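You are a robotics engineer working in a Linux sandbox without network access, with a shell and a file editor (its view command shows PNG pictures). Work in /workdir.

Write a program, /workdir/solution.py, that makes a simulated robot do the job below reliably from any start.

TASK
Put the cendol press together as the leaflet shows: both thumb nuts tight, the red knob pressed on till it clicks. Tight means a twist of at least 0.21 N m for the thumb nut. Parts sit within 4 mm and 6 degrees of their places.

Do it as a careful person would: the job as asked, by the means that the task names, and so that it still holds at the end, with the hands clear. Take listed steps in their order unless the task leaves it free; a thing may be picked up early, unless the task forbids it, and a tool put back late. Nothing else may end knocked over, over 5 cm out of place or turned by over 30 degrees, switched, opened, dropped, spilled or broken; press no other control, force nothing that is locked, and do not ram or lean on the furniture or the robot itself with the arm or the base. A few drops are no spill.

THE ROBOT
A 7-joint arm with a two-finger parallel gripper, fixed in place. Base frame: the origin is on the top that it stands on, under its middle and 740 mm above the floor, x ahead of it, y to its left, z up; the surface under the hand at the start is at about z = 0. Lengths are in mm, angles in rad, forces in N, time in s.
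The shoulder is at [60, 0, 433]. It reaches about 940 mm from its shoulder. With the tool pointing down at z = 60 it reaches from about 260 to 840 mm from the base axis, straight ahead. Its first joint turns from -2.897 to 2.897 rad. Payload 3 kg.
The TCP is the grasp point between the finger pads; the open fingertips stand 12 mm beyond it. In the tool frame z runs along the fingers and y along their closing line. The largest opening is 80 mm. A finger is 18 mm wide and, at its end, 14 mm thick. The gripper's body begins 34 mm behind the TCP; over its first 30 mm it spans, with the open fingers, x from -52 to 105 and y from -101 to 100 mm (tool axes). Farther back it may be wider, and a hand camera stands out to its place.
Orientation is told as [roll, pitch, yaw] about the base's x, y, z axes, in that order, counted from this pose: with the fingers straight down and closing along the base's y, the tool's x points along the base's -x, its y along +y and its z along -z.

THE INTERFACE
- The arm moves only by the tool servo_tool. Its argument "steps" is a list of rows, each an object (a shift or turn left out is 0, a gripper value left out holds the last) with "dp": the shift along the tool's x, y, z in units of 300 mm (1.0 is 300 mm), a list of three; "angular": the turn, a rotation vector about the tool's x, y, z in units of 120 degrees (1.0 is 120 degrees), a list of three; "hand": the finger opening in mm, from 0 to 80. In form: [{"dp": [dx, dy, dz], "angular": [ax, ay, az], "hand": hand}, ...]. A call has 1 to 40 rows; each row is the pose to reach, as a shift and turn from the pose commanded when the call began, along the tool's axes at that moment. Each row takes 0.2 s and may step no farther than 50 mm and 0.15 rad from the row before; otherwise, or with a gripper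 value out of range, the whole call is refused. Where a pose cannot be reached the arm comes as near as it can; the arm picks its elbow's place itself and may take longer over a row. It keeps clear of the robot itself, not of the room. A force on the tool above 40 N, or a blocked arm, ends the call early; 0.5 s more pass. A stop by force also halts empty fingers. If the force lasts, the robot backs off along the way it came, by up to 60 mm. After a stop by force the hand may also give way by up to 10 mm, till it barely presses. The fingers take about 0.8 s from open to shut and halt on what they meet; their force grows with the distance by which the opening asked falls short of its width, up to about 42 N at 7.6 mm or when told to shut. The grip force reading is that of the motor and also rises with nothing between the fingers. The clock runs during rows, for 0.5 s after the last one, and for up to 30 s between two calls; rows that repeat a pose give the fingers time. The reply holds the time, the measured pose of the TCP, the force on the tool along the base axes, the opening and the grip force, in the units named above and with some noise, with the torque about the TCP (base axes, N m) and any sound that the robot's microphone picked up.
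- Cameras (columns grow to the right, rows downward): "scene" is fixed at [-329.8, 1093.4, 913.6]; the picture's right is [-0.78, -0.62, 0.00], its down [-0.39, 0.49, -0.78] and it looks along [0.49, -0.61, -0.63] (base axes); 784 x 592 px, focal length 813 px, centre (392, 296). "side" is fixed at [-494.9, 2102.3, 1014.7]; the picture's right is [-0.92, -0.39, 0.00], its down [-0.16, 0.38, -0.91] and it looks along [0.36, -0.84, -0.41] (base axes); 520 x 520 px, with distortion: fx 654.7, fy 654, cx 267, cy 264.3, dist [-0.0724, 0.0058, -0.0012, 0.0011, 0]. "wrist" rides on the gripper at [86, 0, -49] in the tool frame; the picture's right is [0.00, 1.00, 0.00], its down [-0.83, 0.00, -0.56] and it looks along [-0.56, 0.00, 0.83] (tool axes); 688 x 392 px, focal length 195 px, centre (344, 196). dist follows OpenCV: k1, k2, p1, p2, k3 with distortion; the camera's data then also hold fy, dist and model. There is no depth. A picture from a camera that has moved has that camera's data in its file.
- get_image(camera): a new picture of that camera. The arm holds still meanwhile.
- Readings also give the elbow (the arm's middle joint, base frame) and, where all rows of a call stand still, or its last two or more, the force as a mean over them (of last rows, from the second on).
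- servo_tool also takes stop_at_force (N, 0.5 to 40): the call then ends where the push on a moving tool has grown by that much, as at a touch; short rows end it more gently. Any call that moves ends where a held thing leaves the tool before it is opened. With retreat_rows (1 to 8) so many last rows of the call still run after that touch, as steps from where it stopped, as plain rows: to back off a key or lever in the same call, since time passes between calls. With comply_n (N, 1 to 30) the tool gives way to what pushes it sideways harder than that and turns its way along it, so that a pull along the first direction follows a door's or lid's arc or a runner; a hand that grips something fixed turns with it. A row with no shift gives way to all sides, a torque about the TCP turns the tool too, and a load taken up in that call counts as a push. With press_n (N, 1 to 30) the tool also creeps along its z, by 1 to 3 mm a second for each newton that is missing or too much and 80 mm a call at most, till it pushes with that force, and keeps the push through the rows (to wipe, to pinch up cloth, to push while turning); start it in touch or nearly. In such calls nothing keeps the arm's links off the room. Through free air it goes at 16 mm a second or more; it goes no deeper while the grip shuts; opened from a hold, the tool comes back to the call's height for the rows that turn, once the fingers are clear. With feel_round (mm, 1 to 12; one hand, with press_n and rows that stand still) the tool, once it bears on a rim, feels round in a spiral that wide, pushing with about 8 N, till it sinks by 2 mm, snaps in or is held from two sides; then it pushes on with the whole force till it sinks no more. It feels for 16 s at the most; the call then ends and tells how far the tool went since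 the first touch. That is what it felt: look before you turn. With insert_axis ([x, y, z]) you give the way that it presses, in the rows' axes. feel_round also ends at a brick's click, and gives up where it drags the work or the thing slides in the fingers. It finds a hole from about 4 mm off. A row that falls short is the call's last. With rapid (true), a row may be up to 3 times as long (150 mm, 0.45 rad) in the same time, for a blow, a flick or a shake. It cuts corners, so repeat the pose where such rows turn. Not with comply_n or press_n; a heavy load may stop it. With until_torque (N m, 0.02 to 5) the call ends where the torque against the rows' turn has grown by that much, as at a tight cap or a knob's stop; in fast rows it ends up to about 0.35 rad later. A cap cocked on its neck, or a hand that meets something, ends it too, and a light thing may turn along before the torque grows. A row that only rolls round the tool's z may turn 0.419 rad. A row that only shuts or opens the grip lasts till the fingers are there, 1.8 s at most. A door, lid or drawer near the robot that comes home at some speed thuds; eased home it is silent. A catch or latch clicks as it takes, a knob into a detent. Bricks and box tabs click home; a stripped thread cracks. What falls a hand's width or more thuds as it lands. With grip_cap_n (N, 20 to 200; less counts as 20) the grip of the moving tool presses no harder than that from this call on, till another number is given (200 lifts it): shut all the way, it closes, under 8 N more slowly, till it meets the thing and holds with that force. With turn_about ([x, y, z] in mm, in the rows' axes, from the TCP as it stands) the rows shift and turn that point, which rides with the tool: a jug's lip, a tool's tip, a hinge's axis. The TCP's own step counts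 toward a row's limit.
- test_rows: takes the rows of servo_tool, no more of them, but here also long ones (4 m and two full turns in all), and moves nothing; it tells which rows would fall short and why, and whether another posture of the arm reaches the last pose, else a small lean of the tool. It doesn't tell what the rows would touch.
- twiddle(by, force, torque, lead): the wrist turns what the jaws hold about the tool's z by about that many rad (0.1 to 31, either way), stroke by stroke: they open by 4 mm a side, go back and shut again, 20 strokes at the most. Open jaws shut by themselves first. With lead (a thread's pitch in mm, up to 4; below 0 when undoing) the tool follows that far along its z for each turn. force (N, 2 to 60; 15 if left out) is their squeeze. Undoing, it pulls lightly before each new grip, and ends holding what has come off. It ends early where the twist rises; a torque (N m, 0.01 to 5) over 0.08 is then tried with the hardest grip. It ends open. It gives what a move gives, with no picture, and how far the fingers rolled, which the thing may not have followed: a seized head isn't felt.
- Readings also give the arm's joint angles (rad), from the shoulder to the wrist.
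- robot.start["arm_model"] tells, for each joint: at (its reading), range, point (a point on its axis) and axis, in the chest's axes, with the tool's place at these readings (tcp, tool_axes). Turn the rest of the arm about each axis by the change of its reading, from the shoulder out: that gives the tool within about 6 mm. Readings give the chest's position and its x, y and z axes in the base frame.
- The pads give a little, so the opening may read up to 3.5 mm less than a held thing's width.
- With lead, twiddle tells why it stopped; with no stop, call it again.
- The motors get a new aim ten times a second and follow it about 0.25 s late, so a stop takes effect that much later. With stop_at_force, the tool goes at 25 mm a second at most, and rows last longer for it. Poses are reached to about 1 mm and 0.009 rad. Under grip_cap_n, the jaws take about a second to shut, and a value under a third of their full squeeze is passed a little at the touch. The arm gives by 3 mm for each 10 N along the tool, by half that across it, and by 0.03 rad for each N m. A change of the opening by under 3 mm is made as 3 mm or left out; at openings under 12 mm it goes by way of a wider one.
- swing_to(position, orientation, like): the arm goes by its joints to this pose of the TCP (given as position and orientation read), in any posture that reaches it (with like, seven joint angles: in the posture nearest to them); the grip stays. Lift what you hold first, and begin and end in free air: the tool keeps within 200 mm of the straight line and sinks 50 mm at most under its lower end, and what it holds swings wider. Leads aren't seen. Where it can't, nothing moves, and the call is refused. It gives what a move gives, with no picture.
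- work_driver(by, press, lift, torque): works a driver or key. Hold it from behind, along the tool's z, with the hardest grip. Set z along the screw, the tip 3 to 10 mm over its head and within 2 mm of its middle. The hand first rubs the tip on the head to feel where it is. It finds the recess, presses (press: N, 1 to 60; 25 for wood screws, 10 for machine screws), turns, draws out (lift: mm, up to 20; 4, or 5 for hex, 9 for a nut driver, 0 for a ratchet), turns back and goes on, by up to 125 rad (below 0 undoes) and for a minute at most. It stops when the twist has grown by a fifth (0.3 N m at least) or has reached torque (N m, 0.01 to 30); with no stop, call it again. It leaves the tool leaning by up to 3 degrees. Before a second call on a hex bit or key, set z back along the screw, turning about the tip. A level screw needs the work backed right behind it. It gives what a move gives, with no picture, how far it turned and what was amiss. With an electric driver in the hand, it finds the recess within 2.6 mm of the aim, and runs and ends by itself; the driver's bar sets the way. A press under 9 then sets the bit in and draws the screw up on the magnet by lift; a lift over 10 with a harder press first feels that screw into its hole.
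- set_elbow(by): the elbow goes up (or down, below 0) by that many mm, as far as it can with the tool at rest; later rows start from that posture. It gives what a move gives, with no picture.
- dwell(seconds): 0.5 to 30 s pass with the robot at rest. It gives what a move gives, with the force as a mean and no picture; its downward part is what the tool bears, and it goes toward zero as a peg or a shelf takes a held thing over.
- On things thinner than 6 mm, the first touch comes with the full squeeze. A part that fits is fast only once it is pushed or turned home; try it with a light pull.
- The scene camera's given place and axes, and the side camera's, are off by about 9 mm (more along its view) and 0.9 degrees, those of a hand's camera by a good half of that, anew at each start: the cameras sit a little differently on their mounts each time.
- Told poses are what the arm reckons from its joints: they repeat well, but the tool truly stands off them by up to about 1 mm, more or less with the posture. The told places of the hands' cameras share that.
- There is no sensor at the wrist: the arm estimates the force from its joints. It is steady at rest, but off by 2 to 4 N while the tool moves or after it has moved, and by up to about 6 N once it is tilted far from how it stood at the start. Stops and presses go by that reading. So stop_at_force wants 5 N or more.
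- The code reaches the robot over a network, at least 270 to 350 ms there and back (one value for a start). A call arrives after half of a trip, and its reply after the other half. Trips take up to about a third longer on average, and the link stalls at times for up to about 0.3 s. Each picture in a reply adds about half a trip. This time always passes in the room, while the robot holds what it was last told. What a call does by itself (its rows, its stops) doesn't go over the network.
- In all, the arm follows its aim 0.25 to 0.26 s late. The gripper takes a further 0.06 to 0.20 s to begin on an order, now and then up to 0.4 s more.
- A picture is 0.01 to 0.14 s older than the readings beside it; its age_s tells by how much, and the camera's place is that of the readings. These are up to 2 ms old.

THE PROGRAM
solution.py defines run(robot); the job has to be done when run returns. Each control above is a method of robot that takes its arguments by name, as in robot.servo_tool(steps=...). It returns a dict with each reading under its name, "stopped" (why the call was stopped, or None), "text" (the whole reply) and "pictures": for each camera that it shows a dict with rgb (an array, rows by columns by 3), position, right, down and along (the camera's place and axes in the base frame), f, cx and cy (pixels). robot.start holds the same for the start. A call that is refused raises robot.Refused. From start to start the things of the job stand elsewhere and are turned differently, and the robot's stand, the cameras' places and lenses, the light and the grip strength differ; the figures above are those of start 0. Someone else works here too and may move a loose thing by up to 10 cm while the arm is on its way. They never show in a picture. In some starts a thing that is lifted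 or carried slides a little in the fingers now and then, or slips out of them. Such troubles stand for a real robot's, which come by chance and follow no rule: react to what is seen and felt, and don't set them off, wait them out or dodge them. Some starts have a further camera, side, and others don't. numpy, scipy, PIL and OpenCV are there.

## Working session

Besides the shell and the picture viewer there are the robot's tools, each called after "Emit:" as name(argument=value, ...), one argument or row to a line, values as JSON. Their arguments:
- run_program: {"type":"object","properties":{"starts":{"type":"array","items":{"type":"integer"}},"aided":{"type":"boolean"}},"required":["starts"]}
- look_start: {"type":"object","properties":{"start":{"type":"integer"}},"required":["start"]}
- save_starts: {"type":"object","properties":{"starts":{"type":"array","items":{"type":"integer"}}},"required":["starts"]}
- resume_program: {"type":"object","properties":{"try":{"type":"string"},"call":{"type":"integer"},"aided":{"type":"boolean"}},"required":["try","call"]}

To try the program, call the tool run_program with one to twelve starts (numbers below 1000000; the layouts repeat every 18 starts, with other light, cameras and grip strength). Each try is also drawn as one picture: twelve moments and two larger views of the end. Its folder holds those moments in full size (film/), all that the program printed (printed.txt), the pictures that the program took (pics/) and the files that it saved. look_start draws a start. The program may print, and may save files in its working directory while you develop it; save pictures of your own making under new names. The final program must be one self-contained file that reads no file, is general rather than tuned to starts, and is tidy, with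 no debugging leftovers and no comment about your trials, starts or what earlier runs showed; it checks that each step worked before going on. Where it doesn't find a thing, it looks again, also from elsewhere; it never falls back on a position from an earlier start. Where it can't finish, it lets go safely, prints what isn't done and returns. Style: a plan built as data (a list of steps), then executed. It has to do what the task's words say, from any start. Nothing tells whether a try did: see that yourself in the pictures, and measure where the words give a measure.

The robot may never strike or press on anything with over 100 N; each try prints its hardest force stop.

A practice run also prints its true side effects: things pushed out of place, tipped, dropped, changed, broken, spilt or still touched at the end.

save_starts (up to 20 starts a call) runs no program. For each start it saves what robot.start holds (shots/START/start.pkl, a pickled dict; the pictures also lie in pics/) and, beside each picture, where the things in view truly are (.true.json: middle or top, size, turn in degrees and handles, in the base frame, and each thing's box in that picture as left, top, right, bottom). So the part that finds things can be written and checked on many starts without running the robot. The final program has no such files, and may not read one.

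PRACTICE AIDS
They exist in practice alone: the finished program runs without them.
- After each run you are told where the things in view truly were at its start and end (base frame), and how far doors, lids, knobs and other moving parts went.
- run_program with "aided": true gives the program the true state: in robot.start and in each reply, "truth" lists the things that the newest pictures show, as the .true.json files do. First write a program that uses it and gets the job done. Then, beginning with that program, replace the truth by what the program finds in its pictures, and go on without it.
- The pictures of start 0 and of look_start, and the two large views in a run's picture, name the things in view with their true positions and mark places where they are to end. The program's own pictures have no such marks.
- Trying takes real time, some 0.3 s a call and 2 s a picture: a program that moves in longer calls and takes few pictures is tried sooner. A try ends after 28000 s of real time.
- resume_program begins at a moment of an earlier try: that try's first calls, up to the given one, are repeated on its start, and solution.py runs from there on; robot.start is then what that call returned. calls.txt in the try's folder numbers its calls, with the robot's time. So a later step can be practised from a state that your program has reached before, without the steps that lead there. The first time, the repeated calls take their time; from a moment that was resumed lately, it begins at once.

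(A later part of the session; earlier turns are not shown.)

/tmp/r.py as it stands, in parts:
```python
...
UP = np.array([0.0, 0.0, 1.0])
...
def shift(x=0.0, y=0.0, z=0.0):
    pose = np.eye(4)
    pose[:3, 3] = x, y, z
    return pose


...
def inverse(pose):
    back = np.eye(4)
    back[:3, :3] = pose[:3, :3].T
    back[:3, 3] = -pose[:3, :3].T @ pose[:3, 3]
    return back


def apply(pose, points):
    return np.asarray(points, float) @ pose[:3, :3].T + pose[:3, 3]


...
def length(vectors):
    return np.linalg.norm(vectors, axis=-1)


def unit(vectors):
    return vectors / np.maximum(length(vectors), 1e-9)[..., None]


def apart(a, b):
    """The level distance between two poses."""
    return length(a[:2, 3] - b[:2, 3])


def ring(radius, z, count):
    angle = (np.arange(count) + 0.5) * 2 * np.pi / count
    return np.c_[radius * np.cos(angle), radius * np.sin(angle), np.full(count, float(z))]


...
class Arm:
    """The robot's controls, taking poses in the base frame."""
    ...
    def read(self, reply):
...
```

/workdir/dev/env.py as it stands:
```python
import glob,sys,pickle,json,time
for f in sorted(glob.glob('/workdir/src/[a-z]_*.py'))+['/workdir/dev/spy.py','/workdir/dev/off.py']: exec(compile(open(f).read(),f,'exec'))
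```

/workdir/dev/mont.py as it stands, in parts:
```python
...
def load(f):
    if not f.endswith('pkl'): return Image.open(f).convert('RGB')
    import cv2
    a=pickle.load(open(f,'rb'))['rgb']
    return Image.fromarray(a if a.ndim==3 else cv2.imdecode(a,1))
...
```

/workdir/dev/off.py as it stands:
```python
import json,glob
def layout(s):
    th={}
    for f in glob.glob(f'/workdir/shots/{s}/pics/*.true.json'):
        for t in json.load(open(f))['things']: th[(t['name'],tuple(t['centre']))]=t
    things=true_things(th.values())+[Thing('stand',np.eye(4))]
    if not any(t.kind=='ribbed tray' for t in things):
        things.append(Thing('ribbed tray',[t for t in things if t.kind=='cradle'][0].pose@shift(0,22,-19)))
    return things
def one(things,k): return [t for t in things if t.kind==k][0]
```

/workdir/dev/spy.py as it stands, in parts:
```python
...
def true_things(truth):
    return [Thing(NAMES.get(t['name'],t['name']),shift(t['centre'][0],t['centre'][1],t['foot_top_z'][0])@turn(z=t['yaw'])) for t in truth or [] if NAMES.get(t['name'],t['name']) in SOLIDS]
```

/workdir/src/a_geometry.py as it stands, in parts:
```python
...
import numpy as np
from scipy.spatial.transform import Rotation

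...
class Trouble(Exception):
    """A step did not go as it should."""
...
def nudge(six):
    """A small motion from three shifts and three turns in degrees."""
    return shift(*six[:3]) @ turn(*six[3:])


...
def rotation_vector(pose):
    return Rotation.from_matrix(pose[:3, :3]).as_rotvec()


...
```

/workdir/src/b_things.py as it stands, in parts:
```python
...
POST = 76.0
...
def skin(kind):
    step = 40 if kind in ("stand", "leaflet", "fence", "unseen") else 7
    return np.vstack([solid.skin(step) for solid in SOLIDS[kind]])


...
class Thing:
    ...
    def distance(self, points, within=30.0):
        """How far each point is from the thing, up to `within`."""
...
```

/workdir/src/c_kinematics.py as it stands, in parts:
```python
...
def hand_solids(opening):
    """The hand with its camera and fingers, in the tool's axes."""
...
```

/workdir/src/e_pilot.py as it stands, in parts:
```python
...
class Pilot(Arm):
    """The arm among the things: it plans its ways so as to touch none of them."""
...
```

View /workdir/v/a.png

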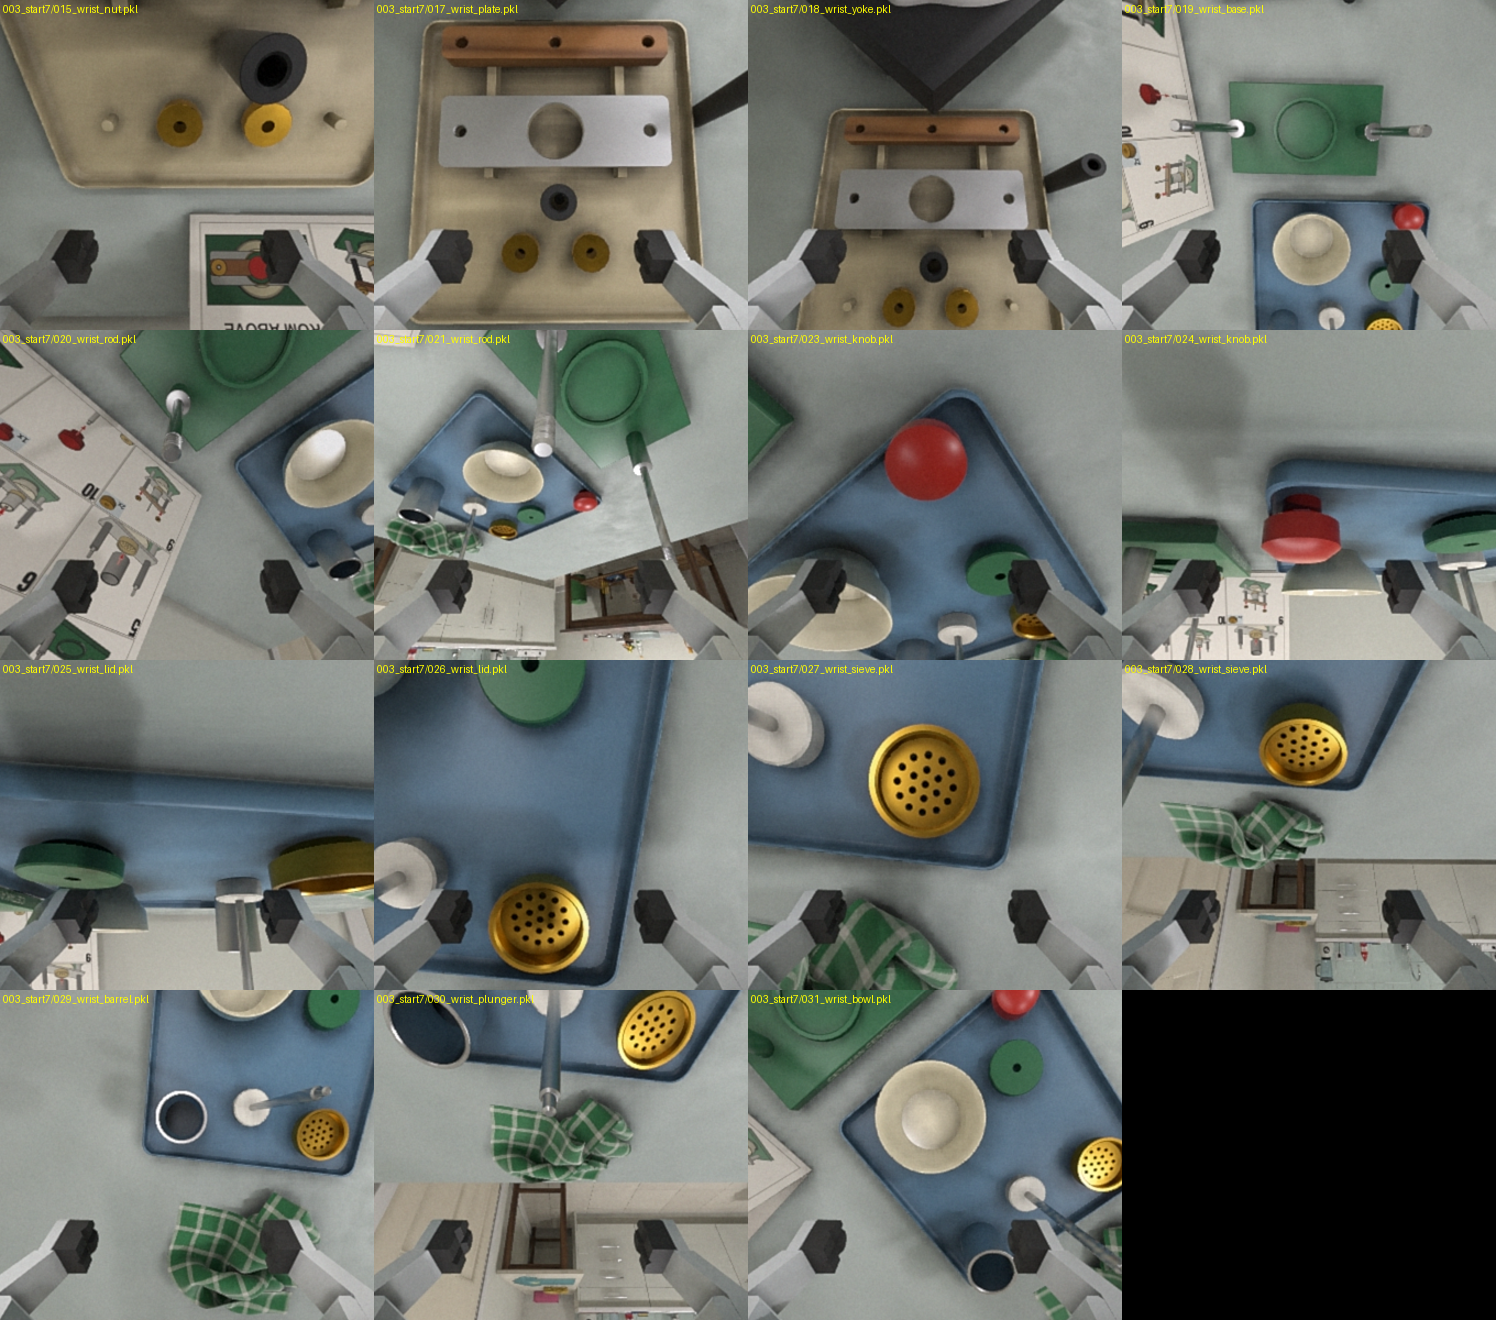

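```bash
cd /workdir && cat > src/f_looks.py <<'E'
# ------------------------------------------------------------------------ what the things look like
# An edge is a set of rows: a point, the edge's direction, and for the flank of a cylinder how far
# the outline lies beside that point.

def rim(radius, z, x=0.0):
    points = ring(radius, z, max(14, int(1.8 * radius)))
    return np.c_[points + (x, 0, 0), unit(np.cross(UP, points)), np.zeros(len(points))]


def flank(radius, low, high, x=0.0):
    return np.array([[x, 0, z, 0, 0, 1, side * radius] for side in (-1, 1)
                     for z in np.linspace(low, high, int((high - low) / 5) + 2)])


def oblong(x, y, z, corner, step=5):
    rows = [[t, side * y, z, 1, 0, 0, 0] for side in (-1, 1)
            for t in np.linspace(corner - x, x - corner, int(2 * x / step))]
    rows += [[side * x, t, z, 0, 1, 0, 0] for side in (-1, 1)
             for t in np.linspace(corner - y, y - corner, max(10, int(2 * y / step)))]
    return np.array(rows, float)


EDGE_LISTS = {
    "base": [oblong(100, 60, 18, 6), rim(41, 22), rim(37, 22)] + [
        edge for x in (-POST, POST)
        for edge in (rim(10, 70, x), flank(10, 25, 66, x), flank(4, 80, 174, x))],
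    "bowl": [rim(52, 41)],
    "cradle": [oblong(92, 29, 8, 8), rim(22.5, 8), rim(5, 8, -POST), rim(5, 8, POST)],
    "spacer": [rim(10, 74), rim(5, 74), flank(10, 4, 70), rim(10, 0)],
    "sieve": [rim(29, 21), rim(25, 21), flank(29, 9, 19), rim(29, 7)],
    "barrel": [rim(24, 60), rim(21, 60), flank(24, 6, 56), rim(24, 0)],
    "plunger": [rim(20.5, 12), rim(20.5, 0), flank(4, 18, 136), flank(2.5, 140, 146)],
    "lid": [rim(26.5, 16), rim(4.5, 16), rim(26.5, 6)],
    "yoke": [oblong(92, 14, 12, 6), oblong(92, 14, 0, 6)] + [
        rim(4.5, 12, x) for x in (-POST, 0, POST)],
    "nut": [rim(14.5, 16), rim(4.3, 16), flank(14.5, 3, 13), rim(14.5, 0)],
    "knob": [rim(20, 25), rim(20, 14), flank(20, 15, 24)],
    "ribbed tray": [oblong(120, 130, 14, 20, 10)],
    "blue tray": [oblong(130, 130, 14, 20, 10)],
}
EDGES = {kind: np.vstack(edges) for kind, edges in EDGE_LISTS.items()}


E
cat > src/g_view.py <<'E'
class View:
    """One picture of the hand camera."""

    def __init__(self, picture, eyes):
        self.eyes = eyes
        self.tool = told_pose(picture) @ inverse(eyes.told_mount)
        self.opening = round(eyes.arm.width)
        self.focal = picture["f"]
        self.centre = np.array([picture["cx"], picture["cy"]]) - 0.5
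        self.rgb = cv2.GaussianBlur(picture["rgb"].astype(np.float32), (0, 0), 0.6)
        self.mask_hand()

    def camera(self):
        return self.tool @ self.eyes.mount

    def pixels(self, points):
        """Where points, given in the camera's axes, show in the picture."""
        return points[..., :2] / np.maximum(points[..., 2:], 1e-3) * self.focal + self.centre

    def mask_hand(self):
        self.free = np.zeros(self.rgb.shape[:2], np.uint8)
        self.free[3:-3, 3:-3] = 1
        for solid in hand_solids(self.opening):
            points = apply(inverse(self.eyes.mount), solid.skin(20))
            points = points[points[:, 2] > 25]
            if len(points) > 2:
                cv2.fillConvexPoly(self.free, cv2.convexHull(self.pixels(points).astype(int)), 0)
        self.free = cv2.erode(self.free, np.ones((5, 5), np.uint8))

    def at(self, image, pixels):
        rows, columns = image.shape[:2]
        return image[np.clip(pixels[..., 1] + 0.5, 0, rows - 1).astype(int),
                     np.clip(pixels[..., 0] + 0.5, 0, columns - 1).astype(int)]

    def steps(self, pixels, normals, reach):
        """How sharply the colour changes across edges, each half pixel from -reach to reach."""
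        offsets = np.arange(-reach - 0.5, reach + 0.6, 0.5)
        spots = (pixels[:, None] + normals[:, None] * offsets[:, None]).astype(np.float32)
        along = (normals[:, None, ::-1] * (1, -1)).astype(np.float32)
        colour = sum(cv2.remap(self.rgb, spots + side * along, None, cv2.INTER_CUBIC,
                               borderMode=cv2.BORDER_REPLICATE) for side in (-1, 0, 1)) / 3
        change = length(colour[:, 2:] - colour[:, :-2])
        return offsets[1:-1], change / (colour.mean((1, 2))[:, None] + 20)


def told_pose(picture):
    pose = shift(*picture["position"])
    axes = np.c_[picture["right"], picture["down"], picture["along"]]
    pose[:3, :3] = Rotation.from_matrix(axes).as_matrix()
    return pose


def hidden(points, eye, things, margin):
    """Which of the points lie behind one of the things."""
    ways = np.r_[1, 2, 3.5, 5, 7, 9, np.arange(12, 260, 5.0)]
    span = length(eye - points)[:, None]
    rays = points[:, None] + unit(eye - points)[:, None] * np.minimum(ways, span)[..., None]
    behind = np.zeros(len(points), bool)
    for thing in things:
        behind |= thing.distance(rays, 2.0).min(1) < margin
    return behind


class Outline:
    """The edge points of a thing that one view shows."""

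    def __init__(self, kind, pose, view, blockers):
        self.view = view
        points, ways, beside = np.split(EDGES[kind], (3, 6), axis=1)
        eye = view.camera()[:3, 3]
        toward = (apply(inverse(pose), eye) - points) * (1, 1, 0)
        near = np.minimum(abs(beside) / length(toward)[:, None], 1)
        points = (points + abs(beside) * near * unit(toward)
                  + beside * np.sqrt(1 - near ** 2) * np.cross(UP, unit(toward)))
        placed = apply(pose, points)
        seen = apply(inverse(view.camera()), placed)
        shown = ((near[:, 0] < 0.8) & (seen[:, 2] > 20) & (view.at(view.free, view.pixels(seen)) > 0)
                 & (length(np.cross(unit(placed - eye), ways @ pose[:3, :3].T)) > 0.2)
                 & (placed[:, 2] > 2))
        shown[shown] = ~hidden(placed[shown], eye, [Thing(kind, pose)], -0.15)
        shown[shown] = ~hidden(placed[shown], eye, blockers, 1.2)
        self.points, self.ways, self.index = points[shown], ways[shown], np.flatnonzero(shown)

    def project(self, pose):
        local = inverse(self.view.camera()) @ pose
        seen = apply(local, self.points)
        pixels = self.view.pixels(seen)
        ways = unit(self.view.pixels(seen + 0.1 * self.ways @ local[:3, :3].T) - pixels)
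        normals = ways[:, ::-1] * (1, -1)
        slope = np.c_[normals, -(normals * seen[:, :2]).sum(1) / seen[:, 2]]
        slope *= self.view.focal / seen[:, 2:]
        own = slope @ local[:3, :3]
        self.by_thing = np.c_[own, np.radians(np.cross(self.points, own))]
        self.by_camera = -np.c_[slope, np.radians(np.cross(seen, slope))]
        return pixels, normals

    def misses(self, pose, reach):
        """How far from each point the picture has an edge, in pixels, and how distinct that is."""
        offsets, steps = self.view.steps(*self.project(pose), reach + 0.5)
        before, step, after = steps[:, :-2], steps[:, 1:-1], steps[:, 2:]
        peaks = np.where((step >= before) & (step > after), step, 0)
        best = (np.sqrt(peaks) * np.exp(-0.7 * (offsets[1:-1] / reach) ** 2)).argmax(1)
        before, step, after, peak = (values[np.arange(len(best)), best]
                                     for values in (before, step, after, peaks))
        between = 0.25 * (after - before) / np.maximum(2 * step - before - after, 1e-6)
        return (offsets[1:-1][best] + np.clip(between, -0.25, 0.25),
                np.clip((peak - 0.04) / 0.1, 0, 1))

    def votes(self, pose, moves):
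        """How much edge the points would lie on after each of several small moves."""
        pixels, normals = self.project(pose)
        moved = moves @ self.by_thing.T
        reach = min(np.ceil(abs(moved).max()) + 1, 60)
        steps = self.view.steps(pixels, normals, reach)[1]
        strength = steps / (steps + 0.15)
        columns = np.round(2 * (np.clip(moved, -reach, reach) + reach)).astype(int)
        return strength[np.arange(len(pixels)), columns].sum(1)


E
cat > dev/vis.py <<'E'
exec(open('/workdir/dev/env.py').read())
from PIL import Image,ImageDraw
class FakeArm:
    held=None; hold=None; width=80
    others=Pilot.others
def loadpic(f):
    p=pickle.load(open(f,'rb'))
    if p['rgb'].ndim<3: p['rgb']=cv2.imdecode(p['rgb'],1)
    return p
def rundir(s): return sorted(glob.glob(f'/workdir/runs/02[123]_start{s}'))[-1]
def reading_pose(r):
    class R: start=r
    return Arm(R).pose
def alltruth(pics):
    th={}
    for p in pics:
        for t in p['truth']: th[(t['name'],round(t['centre'][0]/25+.3),round(t['centre'][1]/25+.3)) if t['name'] in('spacer','thumb nut') else t['name']]=t
    out=[]
    for t in true_things(th.values()):
        if not any(o.kind==t.kind and apart(o.pose,t.pose)<5 for o in out): out.append(t)
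    return out
def overlay(view,items,scale=3,crop=None,miss=True):
    """items: (Outline,pose)"""
    im=Image.fromarray(np.clip(view.rgb*1.25,0,255).astype('u1')).resize((688*scale,392*scale),Image.BICUBIC); d=ImageDraw.Draw(im); P=[]
    for o,pose in items:
        if not len(o.points): continue
        px,n=o.project(pose); P.append(px)
        for p in (px+.5)*scale: d.rectangle([p[0]-1,p[1]-1,p[0],p[1]],fill=(255,0,255))
    if crop and P:
        P=np.vstack(P); c=(P.min(0)+P.max(0))/2; im=im.crop(tuple(int(v*scale) for v in (c[0]-crop[0]/2,c[1]-crop[1]/2,c[0]+crop[0]/2,c[1]+crop[1]/2)))
    return im
def sheet(ims,cols,out='/workdir/v/a.png'):
    w=max(i.width for i in ims);h=max(i.height for i in ims)
    W=Image.new('RGB',(w*cols,h*((len(ims)+cols-1)//cols)))
    for i,im in enumerate(ims): W.paste(im,((i%cols)*w,(i//cols)*h))
    W.save(out)
E
cat > /tmp/c.py <<'E'
exec(open('/workdir/dev/vis.py').read())
# table colour per picture
for s in range(0,18,2):
    pics=[loadpic(f) for f in sorted(glob.glob(rundir(s)+'/*.pkl'))]
    th=alltruth(pics); b=one(th,'base').pose
    g=np.array([(x,y,0) for x in range(-300,301,15) for y in range(-300,301,15)])+b[:3,3]
    th.append(Thing('stand',np.eye(4)))
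    out=[]
    for p in pics[::2]:
        C=told_pose(p); q=apply(inverse(C),g); uv=(q[:,:2]/q[:,2:]*p['f']+(344,196)).astype(int)
        ok=(q[:,2]>0)&(uv[:,0]>0)&(uv[:,0]<688)&(uv[:,1]>0)&(uv[:,1]<235); ok[ok]=~hidden(g[ok],C[:3,3],th,1.9)
        c=p['rgb'][uv[ok,1],uv[ok,0]]; out.append(str(np.median(c,0).astype(int)))
    print(s,' '.join(out),np.percentile(c[:,1],[10,90]))
E
python3 /tmp/c.py
```

```text
0 [174 176 161] [160 163 148] [177 180 165] [172 175 159] [161 163 148] [160 163 148] [168 171 156] [121. 182.]
2 [130 135 132] [121 126 122] [109 114 110] [130 136 132] [124 129 126] [113 118 115] [110 115 111] [ 59.4 136. ]
4 [145 151 150] [143 149 148] [138 144 144] [129 134 133] [142 147 146] [149 155 155] [139 144 143] [ 91.5 157. ]
6 [133 135 127] [138 140 132] [117 120 112] [130 132 123] [119 122 114] [141 143 136] [120 121 113] [ 64. 136.]
8 [147 150 151] [145 148 148] [151 155 155] [138 142 142] [122 124 123] [144 148 149] [133 136 137] [ 84.1 146. ]
10 [131 133 130] [140 142 138] [143 146 142] [138 140 137] [134 136 134] [136 138 134] [139 141 138] [ 98. 150.]
12 [138 145 141] [147 154 150] [132 139 134] [130 137 132] [132 139 134] [143 150 145] [133 140 136] [ 92.6 148. ]
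14 [151 157 157] [161 168 168] [137 142 141] [134 139 139] [146 151 151] [156 163 163] [142 147 146] [ 47.1 179. ]
16 [149 146 137] [154 151 141] [150 147 137] [151 149 139] [154 151 142] [150 147 137] [159 155 145] [ 95.9 163. ]
```

```bash
cd /workdir && cat > src/h_eyes.py <<'E'
LONG = ("base", "cradle", "yoke", "ribbed tray", "blue tray", "leaflet")


def moves(shifts, turns=(0,)):
    """Level moves on a grid."""
    return np.array([(x, y, 0, 0, 0, a) for x, y, a in product(shifts, shifts, turns)], float)


class Fit:
    """A thing's pose, drawn onto its edges in some views."""

    def __init__(self, kind, pose, views, blockers, play=None):
        self.kind, self.pose, self.guess = kind, pose, pose
        self.views, self.blockers = views, blockers
        self.play = np.array(play or (20, 20, 0.5, 0.05, 0.05, 20 if kind in LONG else 0.01))
        self.trace()

    def trace(self):
        outlines = [Outline(self.kind, self.pose, view, self.blockers) for view in self.views]
        self.outlines = [outline for outline in outlines if len(outline.points) > 5]
        self.count = sum(len(outline.points) for outline in self.outlines)

    def snap(self, reach, spin=0.0):
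        """Take the best pose on a grid round the present one."""
        grid = moves(np.linspace(-reach, reach, 13),
                     np.linspace(-spin, spin, 9) if self.kind in LONG else (0,))
        if self.outlines:
            votes = sum(outline.votes(self.pose, grid) for outline in self.outlines)
            self.guess = self.pose = self.pose @ nudge(grid[votes.argmax()])
            self.trace()
        return self

    def equations(self, reach):
        """Weighted rows: the effect of the thing's motion and of the camera's, and the miss."""
        rows, agreed = [], 0.0
        for outline in self.outlines:
            miss, distinct = outline.misses(self.pose, reach)
            weight = np.sqrt(distinct) / (1 + (2 * miss / reach) ** 2) / 0.7
            rows.append(np.c_[outline.by_thing, outline.by_camera, miss] * weight[:, None])
            agreed += (distinct * np.exp(-miss ** 2)).sum()
        self.quality = agreed / max(self.count, 1)
        back = inverse(self.pose) @ self.guess
        rows.append(np.c_[np.eye(6, 12), np.r_[back[:3, 3], np.degrees(rotation_vector(back))]]
                    / self.play[:, None])
        return np.vstack(rows)

    def refine(self, reaches=(3, 2.5, 2, 1.5, 1.5)):
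        for reach in reaches:
            rows = self.equations(reach)
            self.pose = self.pose @ nudge(np.linalg.lstsq(rows[:, :6], rows[:, 12], rcond=None)[0])
        return self


class Eyes:
    """Finds things in the pictures of the hand camera."""

    def __init__(self, arm):
        self.arm = arm
        self.told_mount = inverse(arm.pose) @ told_pose(arm.robot.start["pictures"]["wrist"])
        self.mount = self.told_mount

    def calibrate(self, base, views):
        """Find how the camera sits on the hand: the base has to stand still from view to view."""
        corners = np.array(list(product((-100, 100), (-60, 60), (18,))))
        sights = []
        for view in views:
            fit = Fit("base", base.pose, [view], self.arm.others(base), (20, 20, 8, 0.4, 0.4, 20))
            if fit.count > 100 and fit.snap(22, 8).snap(6, 2).refine().quality > 0.35:
                sights.append((view.tool, apply(inverse(view.camera()) @ fit.pose, corners)))
        if len(sights) < 4:
            raise Trouble("the camera could not be calibrated")

        def misfit(x):
            return np.concatenate([x[:6] / (5, 5, 5, 0.4, 0.4, 0.4)] + [
                (apply(hand @ self.told_mount @ nudge(x[:6]), seen)
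                 - apply(base.pose @ nudge((*x[6:8], 0, 0, 0, x[8])), corners)).ravel()
                for hand, seen in sights])
        x = least_squares(misfit, np.zeros(9), loss="soft_l1", diff_step=1e-4).x
        self.mount = self.told_mount @ nudge(x[:6])
        base.pose = base.pose @ nudge((*x[6:8], 0, 0, 0, x[8]))
        self.adjust([base], views)
        return x, len(sights)

    def adjust(self, things, views):
        """Refine the things' poses and the camera's place together."""
        fits = [Fit(thing.kind, thing.pose, views, self.arm.others(thing),
                    (20, 20, 0.1, 0.02, 0.02, 20 if thing.kind in LONG else 0.01))
                for thing in things]
        for reach in (3, 2, 1.5, 1.5):
            blocks = [fit.equations(reach) for fit in fits]
            shared = np.vstack(blocks)
            step = np.linalg.lstsq(np.c_[block_diag(*(rows[:, :6] for rows in blocks)),
                                         shared[:, 6:12]], shared[:, 12], rcond=None)[0]
            self.mount = self.mount @ nudge(step[-6:])
            for thing, fit, own in zip(things, fits, step.reshape(-1, 6)):
                thing.pose = fit.pose = fit.pose @ nudge(own)
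        return fits


E
sed -i 's/^from scipy.spatial.transform import Rotation/from scipy.linalg import block_diag\nfrom scipy.optimize import least_squares\nfrom scipy.spatial.transform import Rotation/' src/a_geometry.py
cat >> dev/vis.py <<'E'
def setup(s,d=None):
    fs=sorted(glob.glob((d or rundir(s))+'/*.pkl')); fs=[f for f in fs if 'scene' not in f]
    pics=[loadpic(f) for f in fs]
    class R: start=pickle.load(open(f'/workdir/shots/{s}/start.pkl','rb'))
    arm=Pilot(R); eyes=Eyes(arm); views=[]
    for p,f in zip(pics,fs):
        arm.width=p['reading']['width']; v=View(p,eyes); v.tag=f.split('/')[-1][:-4]; v.pic=p; views.append(v)
    return arm,eyes,views,alltruth(pics)
def six(p): return np.r_[p[:3,3],np.degrees(rotation_vector(p))]
E
cat > /tmp/c.py <<'E'
exec(open('/workdir/dev/vis.py').read())
cal={}
for s in range(18):
    t0=time.time()
    arm,eyes,views,th=setup(s); arm.things+=th; b=one(th,'base'); B=b.pose.copy()
    b.pose=b.pose@nudge([4,-3,0,0,0,3])
    x,n=eyes.calibrate(b,views[:8]); t1=time.time()
    m1=six(inverse(eyes.told_mount)@eyes.mount)
    f=eyes.adjust([b],views); m2=six(inverse(eyes.told_mount)@eyes.mount)
    print(s,n,m2,'d0',(x[:6]-m2),'d1',m1-m2,'base',(b.pose-B)[:3,3],round(f[0].quality,2),round(t1-t0,1))
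    cal[s]=eyes.mount
pickle.dump(cal,open('/workdir/dev/cal.pkl','wb'))
E
python3 /tmp/c.py
```

```text
0 8 [-0.79  4.87  2.1   0.17 -0.11  0.26] d0 [ 0.44 -0.25 -0.6  -0.06 -0.07 -0.05] d1 [ 0.18 -0.12 -0.05 -0.01 -0.05  0.02] base [-0.43  0.7  -0.44] 0.8 0.9
1 8 [ 4.45 -4.49  9.16  0.13  0.   -0.02] d0 [ 1.21  4.24 -4.75  0.38 -0.15  0.08] d1 [ 0.32  0.05 -0.33 -0.04 -0.05  0.  ] base [ 0.73  0.12 -0.32] 0.76 0.9
2 8 [ 6.06 -3.23 -5.04  0.03  0.65 -0.46] d0 [-0.38 -0.14  0.55  0.02  0.02  0.01] d1 [ 0.03 -0.2   0.52 -0.   -0.   -0.02] base [ 0.5  -0.14 -0.26] 0.75 0.9
3 8 [ 4.1  -0.6  -6.89 -0.33 -0.6   0.04] d0 [-2.73 -1.36  1.64 -0.11  0.52 -0.26] d1 [-0.32 -0.07  0.16  0.02  0.06 -0.02] base [ 0.13  0.64 -0.21] 0.75 0.9
4 8 [ 4.39 -0.28  7.92  0.32 -0.11  0.17] d0 [-0.03  0.22 -1.95 -0.15  0.04 -0.4 ] d1 [-0.29 -0.25 -0.14 -0.05  0.08 -0.05] base [-0.26  0.86 -0.41] 0.64 0.9
5 8 [-3.5  -0.45  2.62  0.07 -0.44 -0.11] d0 [ 0.37 -0.17 -0.66 -0.05 -0.04 -0.  ] d1 [ 0.11 -0.09 -0.11 -0.01 -0.01 -0.  ] base [ 0.09  0.29 -0.39] 0.77 0.9
6 8 [-2.75 -4.24 -6.69  0.28 -0.28 -0.12] d0 [-0.21  0.14  0.01  0.03  0.08 -0.04] d1 [ 0.03 -0.04 -0.19 -0.01  0.03 -0.05] base [-0.09 -0.5  -0.26] 0.63 0.9
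7 8 [ 4.44  4.36 -4.71  0.08 -0.01 -0.02] d0 [-1.3   0.03  0.14  0.    0.21 -0.01] d1 [-0.25 -0.04  0.12 -0.01  0.05  0.04] base [ 0.2  -0.87 -0.35] 0.72 0.9
8 8 [-1.62 -0.77  1.42 -0.72 -0.25  0.25] d0 [ 0.04  0.6  -0.42  0.07  0.01  0.11] d1 [-0.21 -0.11  0.05 -0.02  0.05 -0.02] base [ 0.1   0.44 -0.53] 0.75 0.9
9 8 [-0.08 -0.24  8.29  0.58 -0.23 -0.11] d0 [ 1.32  0.62 -5.06 -0.36 -0.13  0.03] d1 [ 0.97  0.17 -1.05 -0.08 -0.14 -0.09] base [ 0.31  0.47 -0.37] 0.79 0.9
10 8 [ 2.22  1.2  13.07 -0.03  0.05 -0.16] d0 [ 1.44  2.92 -5.99  0.19 -0.23 -0.08] d1 [ 0.76 -0.19 -0.67 -0.09 -0.14 -0.09] base [ 0.49  0.24 -0.43] 0.75 0.9
11 8 [ 3.24  2.88 -1.6   0.24  0.36 -0.36] d0 [-0.47 -0.19 -0.53 -0.05  0.06  0.08] d1 [-0.56 -0.24 -0.32 -0.04  0.08  0.08] base [ 0.36 -0.58 -0.34] 0.58 0.9
12 8 [ 1.84  5.43  4.16  0.27 -0.12  0.48] d0 [-0.4  -0.59 -0.43 -0.12  0.05  0.09] d1 [ 0.03 -0.16  0.11 -0.03 -0.03  0.09] base [ 0.68  1.09 -0.36] 0.74 0.9
13 8 [ 3.59 -1.46 -1.97  0.14  0.01 -0.46] d0 [-0.37 -0.77 -0.32 -0.16  0.06  0.14] d1 [-0.53 -0.76 -0.14 -0.14  0.1  -0.03] base [-0.48 -1.06 -0.38] 0.68 0.9
14 8 [  3.46  -6.36 -10.69   0.22  -0.06   0.13] d0 [-1.52 -1.4   0.6  -0.13  0.2  -0.04] d1 [ 0.1  -0.39  0.19 -0.05 -0.04  0.03] base [ 0.15 -0.61 -0.19] 0.78 0.8
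15 8 [-1.36 -6.49 16.01 -0.07 -0.38 -0.01] d0 [ 0.42  0.66 -8.87 -0.18  0.01  0.01] d1 [ 0.38 -0.03 -2.32 -0.03 -0.04  0.11] base [-0.46  0.69 -0.28] 0.65 0.8
16 8 [ 5.14 -1.37 -3.24  0.1  -0.2  -0.05] d0 [-0.94 -0.18 -0.21 -0.03  0.18 -0.09] d1 [-0.02 -0.44 -0.01 -0.07  0.01 -0.04] base [ 0.44 -0.05 -0.29] 0.67 0.9
17 8 [-0.58 -5.76 -9.17 -0.7  -0.66 -0.52] d0 [-4.17  0.35  2.59  0.18  0.76  0.21] d1 [-0.19  0.11  0.23  0.05  0.04  0.09] base [ 0.07  0.06 -0.42] 0.78 0.8
```

```bash
cd /workdir && python3 - <<'E'
p='/workdir/src/h_eyes.py'
s=open(p).read()
s=s.replace('''def moves(shifts, turns=(0,)):
    """Level moves on a grid."""
    return np.array([(x, y, 0, 0, 0, a) for x, y, a in product(shifts, shifts, turns)], float)


''','')
s=s.replace('''    def snap(self, reach, spin=0.0):
        """Take the best pose on a grid round the present one."""
        grid = moves(np.linspace(-reach, reach, 13),
                     np.linspace(-spin, spin, 9) if self.kind in LONG else (0,))
''','''    def snap(self, *reaches):
        """Take the best pose on a grid that reaches so far in the three shifts and three turns."""
        count = 13 if np.count_nonzero(reaches) < 4 else 9
        grid = np.stack(np.meshgrid(*(np.linspace(-reach, reach, count if reach else 1)
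                                      for reach in reaches)), -1).reshape(-1, 6)
''')
s=s.replace('''            if fit.count > 100 and fit.snap(22, 8).snap(6, 2).refine().quality > 0.35:''','''            fit.snap(22, 22, 0, 0, 0, 7).snap(10, 10, 20, 0, 0, 2).refine()
            if fit.count > 100 and fit.quality > 0.4:''')
open(p,'w').write(s)
E
sed -i 's/x,n=eyes.calibrate(b,views\[:8\]);/eyes.calibrate(b,views[:8]); x,n=eyes.calibrate(b,views[:8]);/' /tmp/c.py; python3 /tmp/c.py | cut -c1-175
cat > /tmp/o.py <<'E'
exec(open('/workdir/dev/vis.py').read())
cal=pickle.load(open('/workdir/dev/cal.pkl','rb'))
s=7; arm,eyes,views,th=setup(s); eyes.mount=cal[s]; arm.things+=th
for v in views: v.mask_hand()
T=[t for t in th if t.kind in EDGES]
eyes.adjust(T,views); fits=eyes.adjust(T,views)
print(six(inverse(cal[s])@eyes.mount),[(f.kind,round(f.quality,2)) for f in fits])
ims=[]
for i,k in ((4,'base'),(9,'blue tray'),(12,'ribbed tray'),(7,'base')):
    v=views[i]; im=overlay(v,[(o,f.pose) for f in fits for o in f.outlines if o.view is v],3)
    c=v.pixels(apply(inverse(v.camera()),one(th,k).pose[:3,3])); ims.append(im.crop(tuple(int(3*a) for a in (c[0]-130,c[1]-115,c[0]+130,c[1]+115))))
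sheet(ims,2)
E
python3 /tmp/o.py
```

```text
0 8 [-0.78  4.85  2.21  0.18 -0.11  0.26] d0 [ 0.5  -0.21 -0.44 -0.04 -0.08 -0.04] d1 [ 0.16 -0.14 -0.03 -0.01 -0.05  0.02] base [-0.44  0.71 -0.61] 0.8 2.0
1 8 [ 4.48 -4.58  9.34  0.12 -0.01 -0.02] d0 [ 0.04 -0.36 -0.53 -0.09 -0.03  0.05] d1 [ 0.22 -0.19  0.13 -0.03 -0.04  0.01] base [ 0.73  0.1  -0.44] 0.76 1.9
2 8 [ 6.07 -3.26 -4.95  0.03  0.65 -0.46] d0 [-0.69 -0.07  0.53  0.03  0.09  0.02] d1 [ 0.02 -0.19  0.52  0.   -0.   -0.02] base [ 0.5  -0.15 -0.37] 0.75 1.8
3 8 [ 4.15 -0.64 -6.82 -0.34 -0.61  0.04] d0 [ 0.83  0.2   0.26  0.05 -0.12 -0.05] d1 [-0.03 -0.03  0.12  0.02  0.01  0.  ] base [ 0.14  0.64 -0.32] 0.75 1.9
4 8 [ 4.38 -0.34  8.06  0.31 -0.11  0.18] d0 [ 0.68 -0.56 -0.18 -0.1  -0.08  0.04] d1 [-0.26 -0.32 -0.01 -0.04  0.07  0.02] base [-0.27  0.86 -0.57] 0.64 1.9
5 8 [-3.46 -0.49  2.72  0.07 -0.44 -0.11] d0 [ 0.79 -0.12 -0.4  -0.02 -0.12  0.01] d1 [ 0.13 -0.1  -0.09 -0.01 -0.02 -0.  ] base [ 0.09  0.28 -0.53] 0.77 1.9
6 8 [-2.71 -4.28 -6.58  0.27 -0.29 -0.12] d0 [-0.37  0.61 -0.11  0.09  0.1  -0.09] d1 [ 0.03  0.05 -0.17  0.    0.04 -0.05] base [-0.08 -0.52 -0.38] 0.63 1.9
7 8 [ 4.46  4.31 -4.58  0.08 -0.01 -0.02] d0 [-0.13  0.07 -0.49 -0.01  0.    0.16] d1 [-0.19 -0.02  0.08 -0.    0.04  0.05] base [ 0.21 -0.88 -0.5 ] 0.72 1.9
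8 8 [-1.57 -0.79  1.58 -0.72 -0.26  0.25] d0 [-0.19  0.26 -0.82  0.02  0.06 -0.12] d1 [-0.15 -0.03  0.05  0.    0.05 -0.06] base [ 0.09  0.42 -0.73] 0.75 1.9
9 8 [-0.11 -0.33  8.5   0.59 -0.23 -0.1 ] d0 [-0.83  0.14  0.07  0.03  0.14  0.01] d1 [-0.02  0.14  0.16  0.04 -0.    0.03] base [ 0.29  0.44 -0.52] 0.79 1.8
10 8 [ 2.09  1.08 13.32 -0.04  0.07 -0.14] d0 [-0.51  0.76  0.29  0.11  0.08 -0.11] d1 [ 0.15 -0.11  0.06 -0.02 -0.02 -0.07] base [ 0.49  0.21 -0.58] 0.75 1.8
11 8 [ 3.28  2.84 -1.49  0.23  0.35 -0.36] d0 [-0.8  -0.01 -0.48 -0.02  0.12  0.08] d1 [-0.6  -0.14 -0.29 -0.02  0.09  0.07] base [ 0.37 -0.59 -0.49] 0.58 2.0
12 8 [ 1.83  5.41  4.26  0.27 -0.12  0.49] d0 [-0.33 -0.49 -0.33 -0.1   0.04  0.09] d1 [ 0.06 -0.14  0.12 -0.02 -0.03  0.08] base [ 0.68  1.08 -0.48] 0.74 2.0
13 8 [ 3.67 -1.4  -1.86  0.16 -0.01 -0.47] d0 [ 0.45 -0.42 -0.69 -0.1  -0.09  0.1 ] d1 [-0.34 -0.56 -0.1  -0.1   0.07 -0.06] base [-0.48 -1.09 -0.5 ] 0.68 2.0
14 8 [  3.47  -6.37 -10.63   0.23  -0.06   0.13] d0 [-0.78 -0.37  0.05 -0.06  0.08  0.05] d1 [ 0.12 -0.29  0.16 -0.04 -0.04  0.04] base [ 0.16 -0.63 -0.27] 0.78 2.0
15 8 [-0.68 -6.97 18.88 -0.25 -0.48 -0.01] d0 [ 0.31  0.03  0.26  0.04 -0.06  0.03] d1 [ 0.11 -0.03  0.31  0.02 -0.03 -0.01] base [ 0.63  0.49 -0.31] 0.78 2.1
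16 8 [ 5.23 -1.37 -3.14  0.11 -0.22 -0.05] d0 [ 1.    0.17 -1.03 -0.   -0.16  0.08] d1 [ 0.2  -0.23 -0.04 -0.02 -0.02 -0.01] base [ 0.44 -0.04 -0.45] 0.67 2.0
17 8 [-0.5  -5.77 -9.04 -0.7  -0.68 -0.52] d0 [ 0.22  0.45 -0.29  0.07 -0.03  0.07] d1 [ 0.1   0.04  0.07  0.02 -0.01  0.04] base [ 0.07  0.05 -0.6 ] 0.78 2.0
[-0.35 -0.02 -0.2   0.    0.05  0.  ] [('base', np.float64(0.72)), ('bowl', np.float64(0.91)), ('spacer', np.float64(0.8)), ('spacer', np.float64(0.78)), ('cradle', np.float64(0.88)), ('yoke', np.float64(0.78)), ('sieve', np.float64(0.77)), ('barrel', np.float64(0.64)), ('plunger', np.float64(0.74)), ('lid', np.float64(0.75)), ('nut', np.float64(0.82)), ('nut', np.float64(0.83)), ('knob', np.float64(0.81)), ('ribbed tray', np.float64(0.75)), ('blue tray', np.float64(0.49))]
```

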